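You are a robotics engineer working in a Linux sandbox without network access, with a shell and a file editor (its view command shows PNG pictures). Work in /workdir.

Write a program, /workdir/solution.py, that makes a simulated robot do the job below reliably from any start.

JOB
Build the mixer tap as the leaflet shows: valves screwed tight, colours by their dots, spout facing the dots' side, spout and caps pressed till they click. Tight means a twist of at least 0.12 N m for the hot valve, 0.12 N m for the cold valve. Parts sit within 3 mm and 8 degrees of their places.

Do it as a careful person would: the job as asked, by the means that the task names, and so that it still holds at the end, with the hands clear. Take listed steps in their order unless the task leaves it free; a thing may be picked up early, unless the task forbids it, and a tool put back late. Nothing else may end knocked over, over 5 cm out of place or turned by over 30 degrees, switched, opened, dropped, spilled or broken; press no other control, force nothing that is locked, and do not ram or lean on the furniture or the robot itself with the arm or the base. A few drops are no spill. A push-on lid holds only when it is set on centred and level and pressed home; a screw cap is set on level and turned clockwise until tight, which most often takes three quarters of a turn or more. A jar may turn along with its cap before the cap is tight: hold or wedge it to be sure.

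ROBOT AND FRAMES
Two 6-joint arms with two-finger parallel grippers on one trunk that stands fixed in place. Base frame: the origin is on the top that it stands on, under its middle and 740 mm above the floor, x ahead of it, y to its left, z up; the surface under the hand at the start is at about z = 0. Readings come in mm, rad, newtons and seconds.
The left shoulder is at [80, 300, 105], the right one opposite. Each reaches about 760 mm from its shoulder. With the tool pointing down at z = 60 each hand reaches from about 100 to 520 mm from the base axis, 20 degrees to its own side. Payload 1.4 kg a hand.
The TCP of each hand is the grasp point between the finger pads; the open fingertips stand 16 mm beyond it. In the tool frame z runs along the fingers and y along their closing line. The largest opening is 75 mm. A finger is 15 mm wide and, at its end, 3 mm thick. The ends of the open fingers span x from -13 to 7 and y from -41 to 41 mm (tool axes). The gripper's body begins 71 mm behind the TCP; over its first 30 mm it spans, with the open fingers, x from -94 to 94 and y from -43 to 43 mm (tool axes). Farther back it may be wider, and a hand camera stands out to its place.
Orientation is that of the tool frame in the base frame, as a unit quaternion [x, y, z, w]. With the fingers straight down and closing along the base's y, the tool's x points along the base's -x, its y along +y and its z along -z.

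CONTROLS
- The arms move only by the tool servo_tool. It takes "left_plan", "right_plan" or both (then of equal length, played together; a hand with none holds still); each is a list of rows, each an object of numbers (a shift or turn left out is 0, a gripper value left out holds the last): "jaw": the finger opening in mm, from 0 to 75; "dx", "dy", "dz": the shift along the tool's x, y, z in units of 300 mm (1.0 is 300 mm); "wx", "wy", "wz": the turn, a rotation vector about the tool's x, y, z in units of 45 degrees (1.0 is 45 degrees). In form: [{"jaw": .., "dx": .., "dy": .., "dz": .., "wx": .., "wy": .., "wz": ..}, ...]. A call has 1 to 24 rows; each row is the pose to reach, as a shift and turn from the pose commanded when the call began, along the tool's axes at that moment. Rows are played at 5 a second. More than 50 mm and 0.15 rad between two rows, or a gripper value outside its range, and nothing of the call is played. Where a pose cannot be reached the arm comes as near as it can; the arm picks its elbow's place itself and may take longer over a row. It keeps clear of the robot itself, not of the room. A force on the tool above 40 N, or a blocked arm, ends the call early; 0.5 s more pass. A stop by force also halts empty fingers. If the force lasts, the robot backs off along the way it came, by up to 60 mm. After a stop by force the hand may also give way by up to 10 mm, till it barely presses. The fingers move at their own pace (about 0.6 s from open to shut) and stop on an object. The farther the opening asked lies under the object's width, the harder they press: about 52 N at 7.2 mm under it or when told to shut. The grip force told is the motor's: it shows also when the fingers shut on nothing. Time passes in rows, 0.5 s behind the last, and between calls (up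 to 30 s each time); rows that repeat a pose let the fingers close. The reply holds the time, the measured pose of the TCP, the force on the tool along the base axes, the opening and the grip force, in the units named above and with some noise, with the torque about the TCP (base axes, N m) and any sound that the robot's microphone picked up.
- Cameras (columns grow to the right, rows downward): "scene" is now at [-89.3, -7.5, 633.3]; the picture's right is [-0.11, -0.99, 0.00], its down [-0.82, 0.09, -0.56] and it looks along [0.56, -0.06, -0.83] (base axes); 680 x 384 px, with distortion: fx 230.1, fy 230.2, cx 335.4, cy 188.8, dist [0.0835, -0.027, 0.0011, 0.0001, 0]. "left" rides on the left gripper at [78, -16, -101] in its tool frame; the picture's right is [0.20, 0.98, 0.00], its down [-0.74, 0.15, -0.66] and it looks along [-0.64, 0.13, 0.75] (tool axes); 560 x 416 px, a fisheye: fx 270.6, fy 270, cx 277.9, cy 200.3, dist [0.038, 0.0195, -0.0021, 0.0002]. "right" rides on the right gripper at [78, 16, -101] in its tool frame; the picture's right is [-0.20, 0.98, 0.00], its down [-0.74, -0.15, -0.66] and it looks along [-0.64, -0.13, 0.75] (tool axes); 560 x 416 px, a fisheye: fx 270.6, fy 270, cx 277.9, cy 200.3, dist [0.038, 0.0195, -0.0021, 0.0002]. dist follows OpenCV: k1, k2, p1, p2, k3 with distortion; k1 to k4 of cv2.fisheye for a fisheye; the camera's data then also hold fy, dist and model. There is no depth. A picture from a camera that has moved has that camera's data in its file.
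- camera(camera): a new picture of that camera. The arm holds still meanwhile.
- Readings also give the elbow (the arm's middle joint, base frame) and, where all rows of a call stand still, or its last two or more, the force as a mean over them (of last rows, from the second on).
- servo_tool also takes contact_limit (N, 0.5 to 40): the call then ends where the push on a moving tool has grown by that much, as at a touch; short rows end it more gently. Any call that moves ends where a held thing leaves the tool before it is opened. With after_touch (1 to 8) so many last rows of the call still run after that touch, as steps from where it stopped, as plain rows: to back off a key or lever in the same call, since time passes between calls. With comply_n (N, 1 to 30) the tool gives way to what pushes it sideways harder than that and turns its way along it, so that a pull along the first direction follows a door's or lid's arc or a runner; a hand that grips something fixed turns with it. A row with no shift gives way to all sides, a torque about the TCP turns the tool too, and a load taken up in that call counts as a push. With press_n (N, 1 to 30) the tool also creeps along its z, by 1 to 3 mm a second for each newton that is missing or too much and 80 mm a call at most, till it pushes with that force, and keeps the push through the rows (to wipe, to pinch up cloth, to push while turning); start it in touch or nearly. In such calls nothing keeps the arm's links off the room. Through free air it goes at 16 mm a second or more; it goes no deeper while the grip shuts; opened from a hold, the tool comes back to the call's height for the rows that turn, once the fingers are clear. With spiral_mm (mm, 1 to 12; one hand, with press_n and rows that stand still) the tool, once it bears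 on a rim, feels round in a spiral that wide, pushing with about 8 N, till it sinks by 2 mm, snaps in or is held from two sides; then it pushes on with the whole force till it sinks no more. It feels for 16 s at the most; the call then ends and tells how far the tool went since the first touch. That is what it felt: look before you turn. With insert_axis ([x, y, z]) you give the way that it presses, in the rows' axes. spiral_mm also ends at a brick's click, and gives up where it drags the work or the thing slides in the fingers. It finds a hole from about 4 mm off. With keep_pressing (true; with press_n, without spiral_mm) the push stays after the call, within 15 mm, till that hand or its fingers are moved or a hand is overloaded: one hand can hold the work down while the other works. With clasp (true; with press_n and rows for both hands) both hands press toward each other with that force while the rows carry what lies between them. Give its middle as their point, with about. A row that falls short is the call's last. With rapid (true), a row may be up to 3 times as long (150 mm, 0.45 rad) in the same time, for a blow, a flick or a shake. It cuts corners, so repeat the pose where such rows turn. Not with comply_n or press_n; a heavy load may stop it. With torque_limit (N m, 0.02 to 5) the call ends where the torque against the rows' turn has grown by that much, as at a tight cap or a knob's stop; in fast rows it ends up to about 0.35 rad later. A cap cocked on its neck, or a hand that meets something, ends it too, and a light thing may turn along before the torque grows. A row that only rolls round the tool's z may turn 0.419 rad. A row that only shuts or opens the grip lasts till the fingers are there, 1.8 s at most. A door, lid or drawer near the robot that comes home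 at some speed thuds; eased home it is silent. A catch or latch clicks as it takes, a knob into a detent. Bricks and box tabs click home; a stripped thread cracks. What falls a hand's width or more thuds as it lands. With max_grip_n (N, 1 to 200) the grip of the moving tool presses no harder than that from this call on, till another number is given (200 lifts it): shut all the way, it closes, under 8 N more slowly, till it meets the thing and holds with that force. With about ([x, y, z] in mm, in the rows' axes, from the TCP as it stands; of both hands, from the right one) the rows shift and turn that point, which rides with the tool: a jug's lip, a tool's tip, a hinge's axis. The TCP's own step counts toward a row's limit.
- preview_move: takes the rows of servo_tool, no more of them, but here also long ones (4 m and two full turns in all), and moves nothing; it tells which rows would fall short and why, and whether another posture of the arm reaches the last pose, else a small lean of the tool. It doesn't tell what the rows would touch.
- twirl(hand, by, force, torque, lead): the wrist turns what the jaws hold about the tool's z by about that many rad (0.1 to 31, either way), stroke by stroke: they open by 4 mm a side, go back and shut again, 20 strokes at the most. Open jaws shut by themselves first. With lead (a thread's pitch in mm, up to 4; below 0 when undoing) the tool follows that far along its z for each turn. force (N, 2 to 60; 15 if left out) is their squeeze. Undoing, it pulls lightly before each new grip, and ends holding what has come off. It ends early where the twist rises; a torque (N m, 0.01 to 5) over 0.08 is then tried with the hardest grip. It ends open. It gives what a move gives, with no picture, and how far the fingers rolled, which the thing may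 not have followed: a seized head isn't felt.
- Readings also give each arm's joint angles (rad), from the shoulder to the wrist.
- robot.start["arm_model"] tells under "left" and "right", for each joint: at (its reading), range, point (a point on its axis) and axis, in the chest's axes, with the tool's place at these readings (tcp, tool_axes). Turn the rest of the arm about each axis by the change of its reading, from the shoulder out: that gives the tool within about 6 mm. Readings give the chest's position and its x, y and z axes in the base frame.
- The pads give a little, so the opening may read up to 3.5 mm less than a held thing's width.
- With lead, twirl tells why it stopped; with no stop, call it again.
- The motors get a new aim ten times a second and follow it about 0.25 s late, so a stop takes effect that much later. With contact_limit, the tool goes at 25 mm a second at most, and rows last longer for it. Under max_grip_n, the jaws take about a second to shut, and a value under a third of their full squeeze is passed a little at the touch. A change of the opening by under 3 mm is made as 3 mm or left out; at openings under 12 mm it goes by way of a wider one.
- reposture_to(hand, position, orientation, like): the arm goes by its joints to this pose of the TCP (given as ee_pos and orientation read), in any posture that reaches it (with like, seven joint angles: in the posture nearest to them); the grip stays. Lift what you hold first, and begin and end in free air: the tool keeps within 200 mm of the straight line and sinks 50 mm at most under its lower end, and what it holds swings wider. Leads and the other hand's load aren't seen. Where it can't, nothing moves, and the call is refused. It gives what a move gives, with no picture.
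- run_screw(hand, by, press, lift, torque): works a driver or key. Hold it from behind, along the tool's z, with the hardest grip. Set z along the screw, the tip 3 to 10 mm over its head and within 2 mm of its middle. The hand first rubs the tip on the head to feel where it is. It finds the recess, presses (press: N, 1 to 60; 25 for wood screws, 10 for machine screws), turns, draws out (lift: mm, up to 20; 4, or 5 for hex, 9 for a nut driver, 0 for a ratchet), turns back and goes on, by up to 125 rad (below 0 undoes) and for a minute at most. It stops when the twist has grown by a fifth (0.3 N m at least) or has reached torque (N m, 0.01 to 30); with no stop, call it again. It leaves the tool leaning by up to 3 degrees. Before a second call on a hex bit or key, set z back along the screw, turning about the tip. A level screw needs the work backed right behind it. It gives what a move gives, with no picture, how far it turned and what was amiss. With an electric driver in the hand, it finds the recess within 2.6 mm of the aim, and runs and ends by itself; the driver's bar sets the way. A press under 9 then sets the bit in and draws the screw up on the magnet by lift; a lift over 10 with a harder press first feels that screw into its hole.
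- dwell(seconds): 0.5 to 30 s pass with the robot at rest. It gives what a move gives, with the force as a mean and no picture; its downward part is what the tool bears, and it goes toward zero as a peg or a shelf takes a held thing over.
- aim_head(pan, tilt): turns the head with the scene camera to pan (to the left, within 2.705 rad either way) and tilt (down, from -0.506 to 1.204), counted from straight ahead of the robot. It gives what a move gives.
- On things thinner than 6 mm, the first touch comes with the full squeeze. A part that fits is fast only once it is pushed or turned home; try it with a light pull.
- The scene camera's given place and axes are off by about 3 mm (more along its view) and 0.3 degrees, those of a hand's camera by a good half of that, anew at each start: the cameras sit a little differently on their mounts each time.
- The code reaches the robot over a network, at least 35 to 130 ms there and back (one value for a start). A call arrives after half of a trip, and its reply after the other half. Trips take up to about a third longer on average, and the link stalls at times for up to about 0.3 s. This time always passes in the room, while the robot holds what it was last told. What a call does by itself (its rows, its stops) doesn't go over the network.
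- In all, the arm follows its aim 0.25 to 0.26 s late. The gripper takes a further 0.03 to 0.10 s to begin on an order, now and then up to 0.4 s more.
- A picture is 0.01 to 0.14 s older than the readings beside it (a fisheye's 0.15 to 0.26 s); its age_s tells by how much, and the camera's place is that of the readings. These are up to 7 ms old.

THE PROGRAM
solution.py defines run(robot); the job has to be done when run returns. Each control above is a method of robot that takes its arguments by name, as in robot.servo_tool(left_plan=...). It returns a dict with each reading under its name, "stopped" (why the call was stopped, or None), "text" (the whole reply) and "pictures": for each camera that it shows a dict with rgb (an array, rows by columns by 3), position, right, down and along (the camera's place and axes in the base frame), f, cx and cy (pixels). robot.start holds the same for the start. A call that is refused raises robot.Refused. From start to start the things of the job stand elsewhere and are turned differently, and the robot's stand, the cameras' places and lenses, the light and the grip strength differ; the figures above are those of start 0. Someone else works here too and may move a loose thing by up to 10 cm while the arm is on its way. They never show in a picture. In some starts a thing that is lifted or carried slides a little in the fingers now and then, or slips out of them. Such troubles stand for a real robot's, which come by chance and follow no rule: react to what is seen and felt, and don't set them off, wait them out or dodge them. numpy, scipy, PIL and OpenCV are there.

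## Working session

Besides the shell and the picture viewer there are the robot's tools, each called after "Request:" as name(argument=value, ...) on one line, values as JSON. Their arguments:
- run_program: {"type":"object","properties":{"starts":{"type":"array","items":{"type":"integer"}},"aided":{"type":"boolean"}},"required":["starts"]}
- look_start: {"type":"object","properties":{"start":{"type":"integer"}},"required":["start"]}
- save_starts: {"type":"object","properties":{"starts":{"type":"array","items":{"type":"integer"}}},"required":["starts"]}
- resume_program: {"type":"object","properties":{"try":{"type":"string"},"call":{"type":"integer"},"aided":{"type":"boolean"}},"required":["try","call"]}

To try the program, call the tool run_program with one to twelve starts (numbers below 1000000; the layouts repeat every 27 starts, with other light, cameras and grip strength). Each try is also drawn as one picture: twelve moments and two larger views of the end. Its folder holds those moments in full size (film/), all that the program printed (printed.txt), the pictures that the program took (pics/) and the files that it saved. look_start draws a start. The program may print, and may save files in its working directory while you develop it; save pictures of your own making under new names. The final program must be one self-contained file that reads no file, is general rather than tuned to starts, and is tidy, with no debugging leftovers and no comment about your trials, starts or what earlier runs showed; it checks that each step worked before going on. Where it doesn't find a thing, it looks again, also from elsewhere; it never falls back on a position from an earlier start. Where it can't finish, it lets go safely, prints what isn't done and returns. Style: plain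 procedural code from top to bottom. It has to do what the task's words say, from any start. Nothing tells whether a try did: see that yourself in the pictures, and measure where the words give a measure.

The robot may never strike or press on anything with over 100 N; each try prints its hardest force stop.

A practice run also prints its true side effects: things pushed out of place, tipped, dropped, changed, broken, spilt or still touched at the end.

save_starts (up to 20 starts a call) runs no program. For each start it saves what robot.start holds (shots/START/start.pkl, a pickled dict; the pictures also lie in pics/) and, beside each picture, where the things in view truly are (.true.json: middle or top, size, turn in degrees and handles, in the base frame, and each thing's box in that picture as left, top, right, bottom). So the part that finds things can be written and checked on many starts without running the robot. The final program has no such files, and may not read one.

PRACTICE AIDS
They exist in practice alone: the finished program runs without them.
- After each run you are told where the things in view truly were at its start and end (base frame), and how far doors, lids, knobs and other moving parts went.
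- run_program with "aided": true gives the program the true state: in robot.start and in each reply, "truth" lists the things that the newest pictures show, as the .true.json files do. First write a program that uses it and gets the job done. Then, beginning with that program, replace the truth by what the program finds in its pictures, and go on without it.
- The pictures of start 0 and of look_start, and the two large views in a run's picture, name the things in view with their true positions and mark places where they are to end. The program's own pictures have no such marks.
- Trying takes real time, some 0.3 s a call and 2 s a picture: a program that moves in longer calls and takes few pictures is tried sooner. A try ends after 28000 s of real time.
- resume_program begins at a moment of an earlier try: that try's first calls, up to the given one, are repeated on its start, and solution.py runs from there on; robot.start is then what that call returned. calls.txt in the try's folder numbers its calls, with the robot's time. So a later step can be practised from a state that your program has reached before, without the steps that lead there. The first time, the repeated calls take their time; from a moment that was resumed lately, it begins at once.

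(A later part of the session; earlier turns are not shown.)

```bash
cd /workdir && cat src/a_kin.py src/b_space.py
```

```text
"""Builds the mixer tap: valves, covers, cross handles, caps, spout. Lengths in mm, angles in rad."""
import cv2
import numpy as np
from scipy.optimize import least_squares
from scipy.spatial.transform import Rotation

UP = np.array([0.0, 0.0, 1.0])
FLAT = np.array([1.0, 1.0, 0.0])
SIDE = {"left": 1.0, "right": -1.0}
OTHER = {"left": "right", "right": "left"}

# Per hand: calibration, commanded pose, camera mount, the part it holds and postures it could not get to.
ARM = {hand: dict(fix=np.zeros(15), calibrated=False, aim=None, mount=None, held=None, barred=[]) for hand in SIDE}
# The robot, its newest readings, and what is known of the table.
NOW = {}
WORLD = dict(board=None, board_guess=None, board_views=[], edges=None, fixtures={}, parts=[], cells=[], spots=[], unseen=[],
             clutter=55.0, ranges=dict(block=450, spout=400))


# ------------------------------------------------------------------ geometry

def unit(v):
    v = np.asarray(v, float)
    return v / (np.linalg.norm(v, axis=-1, keepdims=True) + 1e-12)


def length(v):
    return np.linalg.norm(v, axis=-1)


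def rot(axis, angle):
    """Rotation matrices about a coordinate axis."""
    angle = np.asarray(angle, float)
    i, j = (axis + 1) % 3, (axis + 2) % 3
    R = np.zeros(angle.shape + (3, 3))
    R[..., axis, axis] = 1
    R[..., i, i] = R[..., j, j] = np.cos(angle)
    R[..., j, i] = np.sin(angle)
    R[..., i, j] = -np.sin(angle)
    return R


def turn(vector):
    return Rotation.from_rotvec(vector).as_matrix()


def turn_vector(R):
    return Rotation.from_matrix(R).as_rotvec()


def turn_onto(a, b):
    """The shortest rotation that takes direction a onto direction b."""
    axis = np.cross(unit(a), unit(b))
    return turn(unit(axis + 1e-9) * np.arctan2(length(axis), unit(a) @ unit(b)))


def yaw_of(R):
    return np.arctan2(R[1, 0] - R[0, 1], R[0, 0] + R[1, 1])


def tilt_of(R):
    return np.arccos(np.clip(R[2, 2], -1, 1))


def tool_axes(yaw, pitch):
    """Fingers down, then leaned toward the heading yaw by pitch; they close across that heading."""
    return rot(2, yaw) @ rot(1, -np.asarray(pitch)) @ np.diag([-1.0, 1.0, -1.0])


def chain(a, b):
    """Poses are (position, axes). Returns pose b, given in the frame of pose a, in a's outer frame."""
    return a[0] + (a[1] @ b[0][..., None])[..., 0], a[1] @ b[1]


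def inverse(a):
    R = np.swapaxes(a[1], -1, -2)
    return -(R @ a[0][..., None])[..., 0], R


def shifted(pose, shift):
    return pose[0] + shift, pose[1]


# ------------------------------------------------------------------ arm kinematics

UPPER, FORE, FORE_BEND, WRIST, HAND, CRANK = 264.0, 252.24, 0.2402, 73.9, 166.4, 43.8
JOINT_LOW = np.array([-2.583, -1.536, 0.035, -1.536, 0.035, -2.059])
JOINT_HIGH = np.array([3.019, 2.059, 3.054, 1.536, 3.107, 2.059])
HOME = np.array([0.0, 0.43, 1.27, np.pi - 1.7, np.pi / 2, 0.0])


def arm_foot(hand):
    return np.array([60.0, 300.0 * SIDE[hand], 0.0])


def forward(hand, q):
    """The tool pose as the motors read it, and the points along the arm."""
    s = SIDE[hand]
    swing = rot(2, -s * q[..., 0])
    shoulder = arm_foot(hand) + 105 * UP + 20 * swing[..., 0]
    elbow = shoulder + UPPER * (swing @ rot(1, q[..., 1]))[..., 2]
    wrist = elbow + FORE * (swing @ rot(1, q[..., 1] + q[..., 2] - FORE_BEND))[..., 2]
    link = swing @ rot(1, q[..., 1] + q[..., 2] + q[..., 3])
    knuckle = wrist + WRIST * link[..., 2]
    R = link @ rot(0, -s * (q[..., 4] - np.pi / 2)) @ rot(2, -s * q[..., 5])
    return (knuckle + HAND * R[..., 2] + CRANK * R[..., 0], R), (shoulder, elbow, wrist, knuckle, link)


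def backward(hand, pose):
    """Joint angles for a pose, and how far the elbow is from being stretched out."""
    s = SIDE[hand]
    p, R = pose
    c = p - HAND * R[..., 2] - CRANK * R[..., 0] - arm_foot(hand) - 105 * UP
    swing = np.arctan2(c[..., 1], c[..., 0])
    M = rot(2, -swing) @ R
    pitch = np.arctan2(M[..., 0, 2], M[..., 2, 2]) % (2 * np.pi)
    out = np.hypot(c[..., 0], c[..., 1]) - 20 - WRIST * np.sin(pitch)
    high = c[..., 2] - WRIST * np.cos(pitch)
    cosine = (out ** 2 + high ** 2 - UPPER ** 2 - FORE ** 2) / (2 * UPPER * FORE)
    bend = np.arccos(np.clip(cosine, -1, 1))
    lift = np.arctan2(out, high) - np.arctan2(FORE * np.sin(bend), UPPER + FORE * np.cos(bend))
    q = [-s * swing, lift, bend + FORE_BEND, pitch - lift - bend - FORE_BEND,
         np.pi / 2 + s * np.arcsin(np.clip(M[..., 1, 2], -1, 1)), -s * np.arctan2(M[..., 1, 0], M[..., 1, 1])]
    return np.stack(q, -1), np.where(cosine > 1, 1 - cosine, bend / 2) - 0.04


def true_pose(hand, q, fix=None):
    """Where the tool really is at these joint readings. fix: joint offsets, arm shift, camera shift and turn."""
    fix = ARM[hand]["fix"] if fix is None else fix
    return shifted(forward(hand, q + fix[:6])[0], fix[6:9])


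def joints_for(hand, pose):
    """Joint readings that put the real tool at a pose, and the room left to the nearest limit."""
    fix = ARM[hand]["fix"]
    real, slack = backward(hand, shifted(pose, -fix[6:9]))
    q = real - fix[:6]
    return q, np.minimum(joint_room(hand, q), slack)


def joint_room(hand, q):
    real = q + ARM[hand]["fix"][:6]
    room = np.minimum(np.minimum(q, real) - JOINT_LOW, JOINT_HIGH - np.maximum(q, real)).min(-1) - 0.01
    return np.minimum(room, (q[..., 2] - FORE_BEND) / 2 - 0.04)


def true_camera(hand, q, fix=None):
    fix = ARM[hand]["fix"] if fix is None else fix
    return chain(chain(true_pose(hand, q, fix), ARM[hand]["mount"]), (fix[9:12], turn(fix[12:15])))


def read_pose(hand):
    return np.array(NOW[hand + "_ee_pos"], float), Rotation.from_quat(NOW[hand + "_orientation"]).as_matrix()


def joints(hand):
    return backward(hand, read_pose(hand))[0]


def tool_pose(hand):
    return true_pose(hand, joints(hand))


def opening(hand):
    return NOW[hand + "_grip_width"]


# ------------------------------------------------------------------ shapes

# A part's frame has its origin under its foot and z along its axis. The spout's outlet lies toward -y.
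# The board's frame has x from the red dot to the blue one, and the dots toward -y.
SOCKET_X = {"hot": -75.0, "cold": 75.0, None: 0.0}
SOCKET_TOP = 61.0
STEPS = [(kind, side) for kind in ("valve", "cover", "handle", "cap") for side in ("hot", "cold")] + [("spout", None)]
SEAT_Z = {"valve": 42.0, "cover": 62.0, "handle": 88.5, "cap": 106.5, "spout": 43.0}
STEM_TOP = 112.0
BLOCK_HOLES = (-40.0, 40.0)
HOLE_FLOOR = 7.0
SPOUT_ARC = np.array([[0, 45 * np.cos(a) - 45, 104.7 + 45 * np.sin(a)] for a in np.linspace(0, np.pi, 19)])
SPOUT_LINE = np.vstack([[0, 0, 35], SPOUT_ARC[::3], [0, -90, 76]])


def solid(centre, half, R=np.eye(3), radius=0.0):
    """A box, grown by a radius across its z: also an upright cylinder."""
    return np.asarray(centre, float), np.asarray(half, float), R, float(radius)


def rod(a, b, radius):
    a, b = np.asarray(a, float), np.asarray(b, float)
    return solid((a + b) / 2, [0, 0, length(b - a) / 2], turn_onto(UP, b - a), radius)


def column(low, high, radius, x=0.0, y=0.0):
    return solid([x, y, (low + high) / 2], [0, 0, (high - low) / 2], radius=radius)


def moved(solids, pose):
    return [(pose[0] + pose[1] @ c, half, pose[1] @ R, radius) for c, half, R, radius in solids]


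def solid_distance(shape, P):
    centre, half, R, radius = shape
    q = np.abs((P - centre) @ R) - half
    x, y, z = q[..., 0], q[..., 1], q[..., 2]
    across = np.hypot(np.maximum(x, 0), np.maximum(y, 0)) + np.minimum(np.maximum(x, y), 0) - radius
    return np.hypot(np.maximum(across, 0), np.maximum(z, 0)) + np.minimum(np.maximum(across, z), 0)


SOLIDS = {
    "valve": [column(0, 19, 9), column(19, 34, 12), column(34, 46, 6.5), column(46, 70, 3.2)],
    "cover": [column(0, 18, 18.5), column(18, 26, 14)],
    "handle": [column(0, 17, 11), rod([-29, 0, 8.5], [29, 0, 8.5], 6), rod([0, -29, 8.5], [0, 29, 8.5], 6)],
    "cap": [column(0, 12.5, 9.5)],
    "spout": [column(0, 18, 10), column(18, 35, 16)] + [rod(a, b, 10) for a, b in zip(SPOUT_LINE, SPOUT_LINE[1:])],
    "board": [solid([0, 0, 7.5], [134.5, 54.4, 7.5]), solid([0, 0, 25.5], [100, 26, 10.5])]
             + [column(30, SOCKET_TOP, 19, x) for x in SOCKET_X.values()],
    "block": [solid([0, 0, 13], [75, 30, 13])],
    "stand": [solid([0, 0, 13], [35, 30, 13]), solid([0, -68, 3], [19.5, 39, 3]), column(0, 82, 8, 0, -90)],
    "leaflet": [solid([0, -24, 130], [210, 10, 150], rot(0, -0.468)), solid([0, 25, 50], [210, 72, 50]),
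                solid([0, 35, 160], [210, 42, 70])],
    "wall": [solid([0, 300, 400], [2000, 300, 600])],
}
# Balls (x, y, z, radius) that fill a part while it is carried.
BALLS = {
    "valve": np.array([[0, 0, z, r] for z, r in ((6, 9), (14, 9), (26, 12), (40, 7), (52, 5), (65, 5))], float),
    "cover": np.array([[x, y, 11, 11] for x, y in ((8, 0), (-8, 0), (0, 8), (0, -8))] + [[0, 0, 14, 13]], float),
    "handle": np.array([[x, y, 8.5, 8] for x, y in ((0, 0), (22, 0), (-22, 0), (0, 22), (0, -22))], float),
    "cap": np.array([[x, y, 6, 6] for x, y in ((4, 0), (-4, 0), (0, 4), (0, -4))], float),
    "spout": np.array([[0, 0, 9, 10], [0, 0, 26, 16], [0, 0, 55, 11], [0, 0, 80, 11], [0, -90, 85, 12]]
                      + [[*p, 12] for p in SPOUT_LINE[1:-1]], float),
}
POST = [column(0, 35, 50), column(0, 110, 38), rod([-3, 0, 100], [-180, 0, 640], 22)]
FINGER = np.array([(x, r, z, r) for z, r, back, count in (
    (14.5, 1.5, -11, 4), (9, 2, -18, 5), (2, 2.5, -25, 5), (-6, 3.5, -33, 5), (-15, 5, -42, 4), (-26, 7, -54, 4),
    (-38, 10, -74, 4), (-52, 14, -99, 4)) for x in np.linspace(5 - r, back + r, count)])
ARM_RADII = np.array([39.0] * 5 + [37.0] * 5 + [45.0, 37.0, 37.0, 37.0])


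def tool_balls(hand, jaw):
    """Balls that fill the fingers, the gripper's body and the camera, in the tool frame."""
    finger, s = FINGER + [0, jaw / 2, 0, 0], SIDE[hand]
    body = [(x, y, -72, 12) for x in (-90, -65, -37, -9) for y in (-39, -13, 13, 39)]
    body += [(-44, 0, z, 31) for z in (-100, -125, -150, -175)] + [(-86, 0, -95, 18), (85, -17 * s, -105, 18)]
    body += [(85 - d, -17 * s * (1 - d / 130), -105 - 0.15 * d, 7) for d in (22, 36, 50, 64, 78, 92)]
    return np.vstack([finger, finger * [1, -1, 1, 1], body])


def arm_balls(hand, q):
    fix = ARM[hand]["fix"]
    pose, (shoulder, elbow, wrist, knuckle, link) = forward(hand, q + fix[:6])
    knee = wrist - 245 * (link @ rot(1, -q[..., 3]))[..., 2]
    points = [shoulder + t * (elbow - shoulder) for t in (0.2, 0.4, 0.6, 0.8, 1)]
    points += [knee + t * (wrist - knee) for t in (0, 0.2, 0.4, 0.6, 0.8, 1)]
    points += [wrist + 35 * link[..., 2], knuckle - 55 * link[..., 0], knuckle - 78 * link[..., 0]]
    share = np.linspace(0, 1, len(points))[:, None]
    return shifted(pose, fix[6:9]), np.stack(points, -2) + share * fix[6:9]


def arm_mount(hand):
    return [column(0, 150, 68, *arm_foot(hand)[:2]), solid(arm_foot(hand), [48, 118, 62])]


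def arm_solids(hand, q):
    (p, R), A = arm_balls(hand, q)
    tool = [solid([-46, 0, -122], [54, 60, 74]), rod([0, 0, -115], [104, -17 * SIDE[hand], -105], 22)]
    tool += [solid([5 - wide, sign * (opening(hand) / 2 + thick), z], [wide, thick, high]) for sign in (-1, 1)
             for wide, thick, z, high in ((12, 2, 8, 8), (21, 4, -9, 9), (40, 10, -33, 15))]
    return ([rod(A[0], A[4], 40), rod(A[5], A[10], 42), rod(A[10], A[13], 45)] + moved(tool, (p, R))
            + [solid(a, [0, 0, 40], radius=40) for a in A[[4, 5, 10, 13]]])


def held_pose(hand):
    return chain(tool_pose(hand), ARM[hand]["held"]["in_hand"])


def held_solids(hands=SIDE):
    return [s for hand in hands if ARM[hand]["held"] for s in moved(SOLIDS[ARM[hand]["held"]["kind"]], held_pose(hand))]


def table_solids(*without):
    """The fixtures and every part that is not in a hand, less the parts and fixtures' poses named."""
    things = [(name.split()[0], pose, pose) for name, pose in WORLD["fixtures"].items()]
    things += [(part["kind"], part["pose"], part) for part in WORLD["parts"] if part["pose"]]
    return [s for kind, pose, thing in things if not any(thing is w for w in without) for s in moved(SOLIDS[kind], pose)]


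def obstacles(hand, *without, other=None):
    """All that an arm has to keep clear of, with the other arm at these joint readings or else where it is."""
    other = joints(OTHER[hand]) if other is None else other
    return table_solids(*without) + POST + arm_mount(OTHER[hand]) + arm_solids(OTHER[hand], other) + held_solids([OTHER[hand]])


def load_balls(kind, in_hand):
    balls = BALLS[kind].copy()
    balls[:, :3] = in_hand[0] + balls[:, :3] @ in_hand[1].T
    return balls


def clearance(hand, q, jaw, solids, load=None, slack=0.01, on_table=False):
    """The tool's height over the table, and the arm's least gap to all else. slack widens the tool far from the TCP."""
    (p, R), arm = arm_balls(hand, np.atleast_2d(q))
    balls = tool_balls(hand, jaw)
    fingers, count = 2 * len(FINGER), len(balls)
    if load is not None:
        balls = np.vstack([balls, load])
    tool = p[:, None] + balls[:, :3] @ R.transpose(0, 2, 1)
    tool_radii = balls[:, 3] + slack * length(balls[:, :3])
    P, radii = np.concatenate([tool, arm], 1), np.r_[tool_radii, ARM_RADII]
    gap = P[..., 2] - radii
    if on_table:
        gap[:, :fingers] += 4
    height = gap[:, :len(balls)].min(1)
    gap[:, :len(balls)] = 999
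    low, high = P.min(1) - 70, P.max(1) + 70
    for shape in solids:
        extent = np.abs(shape[2]) @ (shape[1] + shape[3] * FLAT)
        near = np.nonzero(((low < shape[0] + extent) & (high > shape[0] - extent)).all(1))[0]
        if len(near):
            gap[near] = np.minimum(gap[near], solid_distance(shape, P[near]) - radii)
    gaps = [gap.min(1), (solid_distance(POST[2], arm[:, 10:]) - ARM_RADII[10:] - 25).min(1)]
    gaps += [(solid_distance(shape, tool) - tool_radii).min(1) for shape in arm_mount(hand)]
    rest = np.r_[fingers + 16:len(balls), 0, fingers - 1, fingers:count - 11:3]
    gaps += [(length(tool[:, rest, None] - arm[:, None, :8]) - tool_radii[rest, None] - ARM_RADII[:8]).min((1, 2))]
    return np.c_[height, np.min(gaps, 0)]


# ------------------------------------------------------------------ paths through free air

LEVERS = np.array([600, 550, 450, 260, 200, 130.0])
RANDOM = np.random.default_rng(1)


def joint_line(a, b):
    count = int(np.ceil(np.abs((b - a) * LEVERS).sum() / 20)) + 1
    return a + np.linspace(0, 1, count + 1)[:, None] * (b - a)


def plan_path(hand, start, goal, jaw, solids, load, margin, slack):
    """Corners of a joint path that keeps the margin, or near its ends what gap the ends have. Two random trees."""
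    ends = np.array([start, goal])
    end_gaps = clearance(hand, ends, jaw, solids, load, slack)

    def free(Q):
        near_ends = (end_gaps - 1.5 + length((Q[:, None] - ends) * LEVERS)[..., None] * [0.3, 0.12]).min(1)
        return (clearance(hand, Q, jaw, solids, load, slack) >= np.minimum([margin + WORLD["clutter"], margin], near_ends)).all(1)

    def joined(a, b):
        Q = joint_line(a, b)
        return free(Q[2::5]).all() and free(Q).all() if len(Q) > 12 else free(Q).all()

    def grow(tree, toward, limit):
        i = np.argmin(length((np.array(tree[0]) - toward) * LEVERS))
        Q = joint_line(tree[0][i], toward)
        good = free(Q[:limit])
        count = len(good) if good.all() else np.argmin(good) - 1
        if count < 2:
            return False, None
        tree[0].append(Q[count - 1])
        tree[1].append(i)
        return count == len(Q), Q[count - 1]

    if joined(start, goal):
        return [start, goal]
    low, high = np.maximum(JOINT_LOW + 0.1, ends.min(0) - 0.9), np.minimum(JOINT_HIGH - 0.1, ends.max(0) + 0.9)
    low[2] = max(low[2], FORE_BEND + 0.2)
    trees = [([start], [-1]), ([goal], [-1])]
    for step in range(700):
        tree, other = trees[step % 2], trees[1 - step % 2]
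        nearby = tree[0][RANDOM.integers(len(tree[0]))] + RANDOM.normal(0, 0.2, 6)
        new = grow(tree, RANDOM.uniform(low, high) if step % 3 else np.clip(nearby, low, high), 25)[1]
        if new is not None and grow(other, new, None)[0]:
            break
    else:
        return None
    halves = []
    for nodes, parents in trees:
        i, half = len(nodes) - 1, []
        while i >= 0:
            half.append(nodes[i])
            i = parents[i]
        halves.append(half)
    path = halves[0][::-1] + halves[1][1:]
    for _ in range(30):
        if len(path) > 2:
            i, j = np.sort(RANDOM.choice(len(path) - 1, 2, replace=False))
            a, b = (path[k] + RANDOM.random() * (path[k + 1] - path[k]) for k in (i, j))
            if joined(a, b):
                path = path[:i + 1] + [a, b] + path[j + 1:]
    corners, i = [start], 0
    while i < len(path) - 1:
        i = next((j for j in range(len(path) - 1, i + 1, -1) if joined(path[i], path[j])), i + 1)
        corners.append(path[i])
    return corners
```

```bash
cd /workdir && cat src/c_plan.py src/d_move.py
```

```text
# ------------------------------------------------------------------ choosing grasps

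PAD = np.array([-3.0, 0.0, 7.0])
BACK_OFF = 45.0
YAWS = np.radians(np.arange(-180, 180, 15.0))
# How far a part is lifted when picked, and where its foot hovers before it goes in.
LIFT = {"valve": 32.0, "cover": 20.0, "handle": 20.0, "cap": 20.0, "spout": 30.0}
ENTRY_Z = {"valve": SOCKET_TOP, "cover": STEM_TOP, "handle": STEM_TOP, "cap": STEM_TOP, "spout": SOCKET_TOP}
HOVER = 7.0
# The hand sinks by this much while it presses the spout home.
SINK = 20.0
PAST = {"valve": 55.0, "cover": 65.0, "handle": 92.0, "cap": 109.8, "spout": 56.0}
LYING = np.radians(8)
# A part is dragged with the fingertips set on its top, at this height.
CROWN = {"cover": 26.0, "handle": 17.0, "cap": 12.5}
SYMMETRY = {"valve": YAWS, "cover": YAWS, "cap": YAWS, "handle": YAWS[::6], "spout": np.zeros(1)}


def working_hands():
    return [hand for hand in SIDE if ARM[hand]["calibrated"]]


def rate(hand, poses, jaw, solids, load=None, on_table=False):
    """A score for each tool pose from the room in its joints and around it; far below zero where it won't do."""
    q, room = joints_for(hand, poses)
    score = np.full(room.shape, -99.0)
    reached = room > 0.012
    for barred in ARM[hand]["barred"]:
        reached &= length((q - barred) * LEVERS) > 45
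    if reached.any():
        gap = clearance(hand, q[reached], jaw, solids, load, on_table=on_table).min(1)
        merit = 1.5 * np.sqrt(np.minimum(room[reached], 0.25) / 0.25) + 1.5 * np.sqrt(np.clip(gap / 10, 0, 1))
        score[reached] = np.where(gap > 1.0, merit - 3, -99)
    return score


def backed(poses, distance):
    return poses[0] - distance * poses[1][..., 2], poses[1]


def some(poses, index):
    return poses[0][index], poses[1][index]


def around(points, axes, floor, pad=PAD):
    """Tool poses that have these points between the pads, as deep as the fingertips allow above the floor."""
    p = points - (axes @ pad[..., None])[..., 0]
    lowest = p[..., 2] + np.minimum(-11 * axes[..., 2, 0], 5 * axes[..., 2, 0]) + 16 * axes[..., 2, 2]
    back = np.maximum(floor - lowest, 0) / np.maximum(-axes[..., 2, 2], 0.3)
    return p - back[..., None] * axes[..., 2], axes


def family(yaws, z, lean, width, jaw, merit, skew=0, roll=0, pad=PAD):
    """Grasps that differ in their turn about the part's axis. They bring the point at height z on it to pad."""
    return np.array([(yaw, *np.radians([lean, skew, roll]), z, width, jaw, merit, *pad) for yaw in yaws])


def rough_valve_grasps():
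    """Grasps that serve only to shift a lying valve: skewed ones turn it as the fingers shut, others pinch it lengthwise."""
    across = [family(YAWS, z, sign * lean, width, jaw + abs(skew) / 3, -abs(lean - 100) / 100 - abs(skew) / 30 - cost, skew)
              for z, width, jaw, cost in ((27.5, 24, 42, 0), (27.5, 24, 32, 0.5), (9, 18, 32, 0.6), (56, 8, 24, 1))
              for lean in (55, 75, 98, 120, 135, 143) for sign in (-1, 1) for skew in (-45, -25, 0, 25, 45)]
    lengthwise = [family(np.radians(np.arange(0, 360, 3)), z, 90 + lean, z, z + 16, -cost, 0, sign * (90 + roll),
                         (x + out * np.cos(way), sign * z / 2, deep + out * np.sin(way)))
                  for z, out, cost in ((46, 5.5, 0.7), (34, 7.5, 1.0)) for sign in (-1, 1)
                  for x, deep, way, lean, roll in ((5, 11, 0, 0, 12), (4.5, 15.5, 0.8, 8, 8), (4.5, 15.5, 0.8, 16, 0),
                                                   (4.5, 15.5, 0.8, 0, 16), (4.5, 15.5, 0.8, 16, 16), (0, 16, 1.57, 12, 0))]
    return across + lengthwise


def grasp_families(kind):
    leans = (-25, -15, 0, 10, 20, 30, 38, 44, 47, 50, 53)
    if kind == "valve":
        return [family(YAWS, 27.5, lean, 24, jaw, -min(abs(lean), 60) / 100 - cost) for jaw, cost in ((42, 0), (33, 0.5))
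                for lean in (*range(-75, -50, 3), *range(-45, 61, 15), *range(66, 80, 3))]
    if kind == "handle":
        return [family(YAWS[first::6], 8.5, lean, width, jaw, -abs(lean - 20) / 50 - cost)
                for first, width, jaw, cost in ((0, 57, 75, 0), (3, 30, 48, 1.2)) for lean in leans]
    if kind == "spout":
        return [family([yaw], z, lean, 18, 44, -z / 80 - abs(abs(lean) - 60) / 60)
                for z in (48, 65, 85) for yaw in YAWS for lean in (-90, -75, -60, -45, 30, 45, 60, 75, 90)]
    z, width = (6, 37) if kind == "cover" else (4, 19)
    return [family(YAWS, z + high, lean, width, width + spare, -abs(lean - 20) / 50 - high / 8 - (spare < 18) / 2)
            for lean in leans for spare in (18, 10) for high in (0, 8 if kind == "cover" else 3)]


def picks(hand, part, pose, solids, rough=False):
    """The best way to take the part at this pose, for each family of grasps that has one."""
    kind, upright = part["kind"], tilt_of(pose[1]) < 0.5
    families = rough_valve_grasps() if rough and not upright else grasp_families(kind)
    member, table = np.repeat(np.arange(len(families)), [len(rows) for rows in families]), np.vstack(families)
    yaw, lean, skew, roll, z, width, jaw, merit = table[:, :8].T
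    points, gripped = pose[0] + z[:, None] * pose[1][:, 2], rot(2, skew) @ pose[1]
    axes = gripped @ tool_axes(yaw, lean) @ rot(2, roll)
    tools = around(points, axes, pose[0][2] + (22 if kind == "valve" else 2.5) if upright else 2.0, table[:, 8:])
    askew = np.abs(axes[:, 2, 1]) * (roll == 0)
    score = np.where((axes[:, 2, 2] < 0.02) & (askew < (0.55 if rough else 0.3)), merit - 2 * askew, -99)
    lift, back = LIFT[kind] if upright else 18.0, 30.0 if rough and not upright else BACK_OFF
    score[joints_for(hand, shifted(tools, lift * UP))[1] < 0.012] = -99
    solids = solids + moved(SOLIDS[kind], pose)
    for size in set(jaw):
        for distance, share in ((0, 0.6), (back, 0.2), (18, 0.2), (9, 0), (0.7 * back, 0)):
            k = np.nonzero((score > -50) & (jaw == size))[0]
            rating = rate(hand, backed(some(tools, k), distance), size, solids, on_table=True)
            score[k] += np.where(rating < -50, -99, rating * share)
    found = []
    for i in set(member[score > -50]):
        k = np.argmax(np.where(member == i, score, -999))
        in_hand = chain(inverse(some(tools, k)), (points[k] - z[k] * gripped[k, :, 2], gripped[k]))
        found.append(dict(hand=hand, tool=some(tools, k), in_hand=in_hand, width=width[k], jaw=jaw[k],
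                          lift=lift, back=back, score=score[k], ease=score[k]))
    return sorted(found, key=lambda pick: -pick["score"])


def rate_places(hand, kind, in_hand, width, poses, rise, solids, on_table=False):
    """Scores for setting a held part down at these poses from the height rise, and for letting go there."""
    tools = chain(poses, inverse(in_hand))
    score = rate(hand, shifted(tools, rise * UP), width, solids, load_balls(kind, in_hand))
    for way, share in ((tools, 0.7), (backed(tools, 25), 0.1)):
        k = score > -50
        rating = rate(hand, some(way, k), width + 12, solids, on_table=on_table)
        score[k] += np.where(rating < -50, -99, rating * share)
    return score


def seat_poses(kind, side):
    """All poses of a part at its place on the board. A valve first rests on top of its thread."""
    turns = SYMMETRY[kind]
    return chain(WORLD["board"], (np.tile([SOCKET_X[side], 0, SEAT_Z[kind] + 5 * (kind == "valve")], (len(turns), 1)), rot(2, turns)))


def best_seat(hand, kind, side, in_hand, width, solids):
    seats = seat_poses(kind, side)
    score = rate_places(hand, kind, in_hand, width, seats, ENTRY_Z[kind] + HOVER + 3 - seats[0][0, 2], solids)
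    if kind == "spout":
        score += np.maximum(rate(hand, shifted(chain(seats, inverse(in_hand)), -SINK * UP), width, solids), -3.5) / 2 + 0.4
    return score.max(), some(seats, score.argmax())


def direct_plan(part, pose, side):
    """The best pick, with either hand, from which the part can go straight to its seat."""
    best = None
    for hand in working_hands():
        solids = obstacles(hand, part, other=PARK)
        for pick in picks(hand, part, pose, solids):
            if best and pick["score"] < best["score"]:
                break
            score, seat = best_seat(hand, part["kind"], side, pick["in_hand"], pick["width"], solids)
            if score > -50 and (not best or score + pick["score"] > best["score"]):
                best = dict(pick, score=score + pick["score"], seat=seat)
    return best


def spot_poses(kind, pose):
    """A part, now at rest at this pose, set on every bare spot of the table at every turn."""
    foot, axes = pose
    gaps = np.min([solid_distance(shape, WORLD["spots"] + 10 * UP) for shape in table_solids() + POST], 0)
    spots, height = WORLD["spots"][gaps > 50], np.zeros(3)
    if kind == "valve":
        level = tool_axes(np.arctan2(*axes[1::-1, 2]), 0)[:, 0] * -np.cos(LYING) - UP * np.sin(LYING)
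        axes, height = turn_onto(axes[:, 2], level) @ axes, 11.7 * UP
    turned = np.tile(rot(2, YAWS) @ axes, (len(spots), 1, 1))
    return np.repeat(spots, len(YAWS), 0) + height - turned[:, :, 2] * 30 * (kind == "valve"), turned


def detour_plan(part, side):
    """A pick and a bare spot of the table from which the part can then go straight to its seat."""
    kind, foot = part["kind"], part["pose"][0]
    poses = spot_poses(kind, part["pose"])
    turned = poses[1]
    handy = {}
    for hand in SIDE:
        heading = -turned[:, :, 2] if kind == "valve" else poses[0] - arm_foot(hand)
        lean = np.radians(45 if kind == "valve" else 20)
        room = joints_for(hand, (poses[0] + 15 * UP, tool_axes(np.arctan2(heading[:, 1], heading[:, 0]), lean)))[1]
        handy[hand] = np.clip(room, 0, 0.25) * 4
    options = []
    for hand in working_hands():
        solids = obstacles(hand, part, other=PARK)
        for pick in picks(hand, part, part["pose"], solids, rough=True)[:6:2]:
            k = np.nonzero(np.maximum(*handy.values()) > 0.3)[0]
            score = pick["score"] + rate_places(hand, kind, pick["in_hand"], pick["width"], some(poses, k), 30, solids, True)
            score -= length(poses[0][k] - foot) / 600
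            options += [(value, i, pick) for value, i in zip(score, k) if value > -50]
    best = None
    for hand in SIDE:
        options.sort(key=lambda option: -option[0] - handy[hand][option[1]] - RANDOM.random())
        for value, i, pick in options[:30]:
            onward = direct_plan(part, some(poses, i), side)
            if onward and (not best or value + onward["score"] > best["score"]):
                best = dict(pick, score=value + onward["score"], spot=some(poses, i))
    return best


def tip_poses(hand, part, point, count):
    """Tool poses that set the shut fingertips down on a point on or beside a part, and their scores."""
    solids, way = obstacles(hand, part, other=PARK), point - arm_foot(hand)
    lean = RANDOM.uniform(0, 1.2, count)
    R = tool_axes(np.arctan2(way[1], way[0]) + RANDOM.normal(0, 0.5, count), lean) @ rot(2, RANDOM.uniform(-2.3, 2.3, count))
    corners = patch([-10, 4], [-1.5, 1.5], 16) @ R.transpose(0, 2, 1)
    weights = np.exp(-corners[..., 2:] / 1.5)
    tools = point - (corners * weights).sum(1) / weights.sum(1), R
    score = rate(hand, shifted(tools, -2 * UP * (point[2] > 5)), 0, solids, on_table=True) - lean
    for rise, share in ((4, 0), (12, 0), (26, 0.3)):
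        k = np.nonzero(score > -50)[0]
        rating = rate(hand, shifted(some(tools, k), rise * UP), 0, solids + moved(SOLIDS[part["kind"]], part["pose"]))
        score[k] += np.where(rating < -50, -99, rating * share)
    best = np.argsort(-score - RANDOM.random(count))[:min(25, (score > -50).sum())]
    return some(tools, best), score[best]


def drag_shifts(part):
    """Shifts along which a part can slide over the table, and how much handier each would leave it."""
    balls, shifts = load_balls(part["kind"], part["pose"]), np.vstack([circle(r, 0, 24) for r in (20, 45, 80, 120)])
    P = balls[:, :3] + np.linspace(0, 1, 13)[:, None, None, None] * shifts[:, None]
    solids = table_solids(part) + POST + arm_mount("left") + arm_mount("right")
    gap = (np.min([solid_distance(shape, P) for shape in solids], 0) - balls[:, 3]).min(2)
    out = np.min([length(P.mean(2) - arm_foot(hand)) for hand in working_hands()], 0)
    handy = np.minimum(gap, 45) / 20 - np.maximum(out - 430, 0) / 60
    free = (gap >= np.minimum(gap[0] - 0.5, 8)).all(0) & on_table(P[-1].mean(1), 70)
    return shifts[free], (handy[-1] - handy[0])[free]


def drag_plan(part, count=4000):
    """A way to set the fingertips on top of a part and draw it to where it is easier to take."""
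    (shifts, gains), best = drag_shifts(part), None
    for hand in working_hands() if len(shifts) else ():
        solids = obstacles(hand, part, other=PARK)
        tools, scores = tip_poses(hand, part, part["pose"][0] + CROWN[part["kind"]] * UP, count)
        for p, R, score in zip(*tools, scores):
            ends = [rate(hand, (p + t * shifts, np.tile(R, (len(shifts), 1, 1))), 0, solids) for t in (0.3, 0.6, 1)]
            value = score + 2 * gains + 0.3 * np.min(ends, 0)
            k = value.argmax()
            if value[k] > (best["score"] if best else -20):
                way = np.linspace(0, 1, int(length(shifts[k]) / 24) + 2)[:, None] * shifts[k]
                best = dict(hand=hand, tool=(p, R), way=way, end=shifted(part["pose"], shifts[k]), score=value[k], gain=gains[k])
    return best if best and best["gain"] > 0.3 or count > 50000 else drag_plan(part, 5 * count) or best


def swing_plan(part):
    """A way to set the fingertips beside the stem of a lying valve and sweep it round till it is easier to take."""
    (foot, axes), best = part["pose"], None
    pivot, along = (foot + 22 * axes[:, 2]) * FLAT, unit(axes[:, 2] * FLAT)

    def ease(pose):
        return max([pick["score"] for hand in working_hands()
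                    for pick in picks(hand, part, pose, obstacles(hand, part, other=PARK), True)], default=-6)

    now = ease(part["pose"])
    for angle in np.radians([-25, 25, -50, 50, -75, 75, -100, 100]):
        turns = rot(2, angle * np.linspace(0, 1, 6))
        poses = pivot + turns @ (foot - pivot), turns @ axes
        balls = np.array([load_balls("valve", pose) for pose in zip(*poses)])
        gap = (np.min([solid_distance(shape, balls[..., :3]) for shape in table_solids(part)], 0) - balls[..., 3]).min(1)
        gain = ease(some(poses, -1)) - now if gap.min() > min(gap[0], 0) - 3 else 0
        behind = -np.sign(angle) * np.cross(UP, along)
        way = np.vstack([39 * along + 14 * behind, turns[1:] @ (39 * along + 7 * behind)])
        for hand in working_hands() if gain > 0.3 else ():
            (p, R), score = tip_poses(hand, part, pivot + way[0] + 1.5 * UP, 8000)
            for shift in way - way[0] if len(score) else ():
                score += 0.1 * rate(hand, (p + shift, R), 0, obstacles(hand, part, other=PARK), on_table=True)
            value = score + 2 * gain - abs(angle) / 2
            if len(score) and score.max() > -8 and (not best or value.max() > best["score"]):
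                best = dict(hand=hand, tool=some((p, R), score.argmax()), way=way - way[0], end=some(poses, -1), score=value.max(), gain=gain)
    return best

# ------------------------------------------------------------------ moving

PARK = np.array([0.0, -0.2, 0.8, 0.0, np.pi / 2, 0.0])


def call(name, **arguments):
    try:
        reply = getattr(NOW["robot"], name)(**arguments)
    except NOW["robot"].Refused as refusal:
        reply = dict(stopped="refused", text=str(refusal))
    NOW.update(reply)
    return reply


def send(hand, readings, jaw=None, fresh=False, **options):
    """Plays poses given as the motors would read them. True if no row was stopped or fell short.

    In free air a fresh start from the measured pose takes out the droop; in touch the command is followed on."""
    arm = ARM[hand]
    if fresh or arm["aim"] is None:
        arm["aim"] = read_pose(hand)
    for first in range(0, len(readings), 24):
        rows = []
        for pose in readings[first:first + 24]:
            shift, R = chain(inverse(arm["aim"]), pose)
            values = np.r_[shift / 300, turn_vector(R) / (np.pi / 4)]
            rows.append(dict(zip(("dx", "dy", "dz", "wx", "wy", "wz"), values.tolist())))
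            if jaw is not None:
                rows[-1]["jaw"] = float(np.clip(jaw, 0, 75))
        reply = call("servo_tool", **{hand + "_plan": rows}, **options)
        NOW["heard"] = NOW.get("heard", "") + reply["text"]
        if reply["stopped"] or "out of reach" in reply["text"]:
            arm["aim"] = None
            return False
        arm["aim"] = pose
    return True


def as_read(hand, pose):
    return forward(hand, joints_for(hand, pose)[0])[0]


def between(a, b, step, hold):
    """Poses on the straight way from a to b, with b repeated."""
    vector = turn_vector(a[1].T @ b[1])
    count = int(max(length(b[0] - a[0]) / step, length(vector) / 0.1)) + 1
    shares = np.r_[np.arange(1, count + 1) / count, np.ones(hold)]
    return [(a[0] + t * (b[0] - a[0]), a[1] @ turn(t * vector)) for t in shares]


def slide(hand, pose, step=12.0, hold=2, jaw=None, fresh=False, **options):
    """Takes the real tool to a pose in a straight line."""
    start = read_pose(hand) if fresh or ARM[hand]["aim"] is None else ARM[hand]["aim"]
    return send(hand, between(start, as_read(hand, pose), step, hold), jaw, fresh, **options)


def nudge(hand, shift, step=4.0, **options):
    """Shifts the commanded pose, whatever the tool bears on."""
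    start = ARM[hand]["aim"] or read_pose(hand)
    return send(hand, between(start, shifted(start, shift), step, 1), **options)


def bear_down(hand, force, shift):
    """Keeps up a downward push while the tool slowly makes this shift."""
    start = ARM[hand]["aim"] or read_pose(hand)
    rows = [shifted(start, share * shift) for share in np.arange(1, 9) / 8]
    return send(hand, rows, press_n=force, insert_axis=(read_pose(hand)[1].T @ -UP).tolist())


def settle(hand, pose, within=0.5):
    """Moves to a near pose in free air, and again while the soft joints leave the tool off it."""
    for _ in range(3):
        if not slide(hand, pose, fresh=True):
            return False
        if length(tool_pose(hand)[0] - pose[0]) < within:
            break
    return True


def follow(hand, corners, jaw=None):
    readings = []
    for a, b in zip(corners, corners[1:]):
        for count in range(1, 400):
            P, R = forward(hand, a + np.linspace(0, 1, count + 1)[:, None] * (b - a))[0]
            if length(np.diff(P, axis=0)).max() < 32 and length(turn_vector(R[:-1].transpose(0, 2, 1) @ R[1:])).max() < 0.11:
                break
        readings += list(zip(P[1:], R[1:])) + [(P[-1], R[-1])]
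    return send(hand, readings + readings[-1:], jaw, fresh=True)


def travel(hand, goal, jaw=None):
    """Takes the arm to these joint readings by a way that is clear of everything. False if it didn't get there."""
    arm = ARM[hand]
    held = arm["held"]
    load = held and load_balls(held["kind"], held["in_hand"])
    margin, slack = (20, 0.02) if arm["calibrated"] else (35, 0.08)
    for share in (1, 1, 0.5):
        start = joints(hand)
        path = plan_path(hand, start, goal, max(jaw or 0, opening(hand)), obstacles(hand), load, margin * share, slack)
        if path and follow(hand, path, jaw):
            return True
        if path and NOW["stopped"] and "out of reach" not in NOW["text"]:
            return False
    arm["barred"].append(goal)
    return False


def reach(hand, pose, jaw=None):
    q, room = joints_for(hand, pose)
    return room > 0 and travel(hand, q, jaw)


def set_jaw(hand, jaw, force=200):
    call("servo_tool", **{hand + "_plan": [{"jaw": float(np.clip(jaw, 0, 75))}] * 3}, max_grip_n=force)
    return opening(hand)


def park(hand):
    return length((joints(hand) - PARK) * LEVERS) < 40 or travel(hand, PARK)


def raise_arm(hand):
    """Stands the arm upright over its foot. It keeps within the room it takes up at the start, so this needs no map."""
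    start = joints(hand)
    lifted = np.r_[start[0], PARK[1:3], start[3:]]
    follow(hand, [start, lifted, np.r_[start[0], PARK[1:]], PARK])
```

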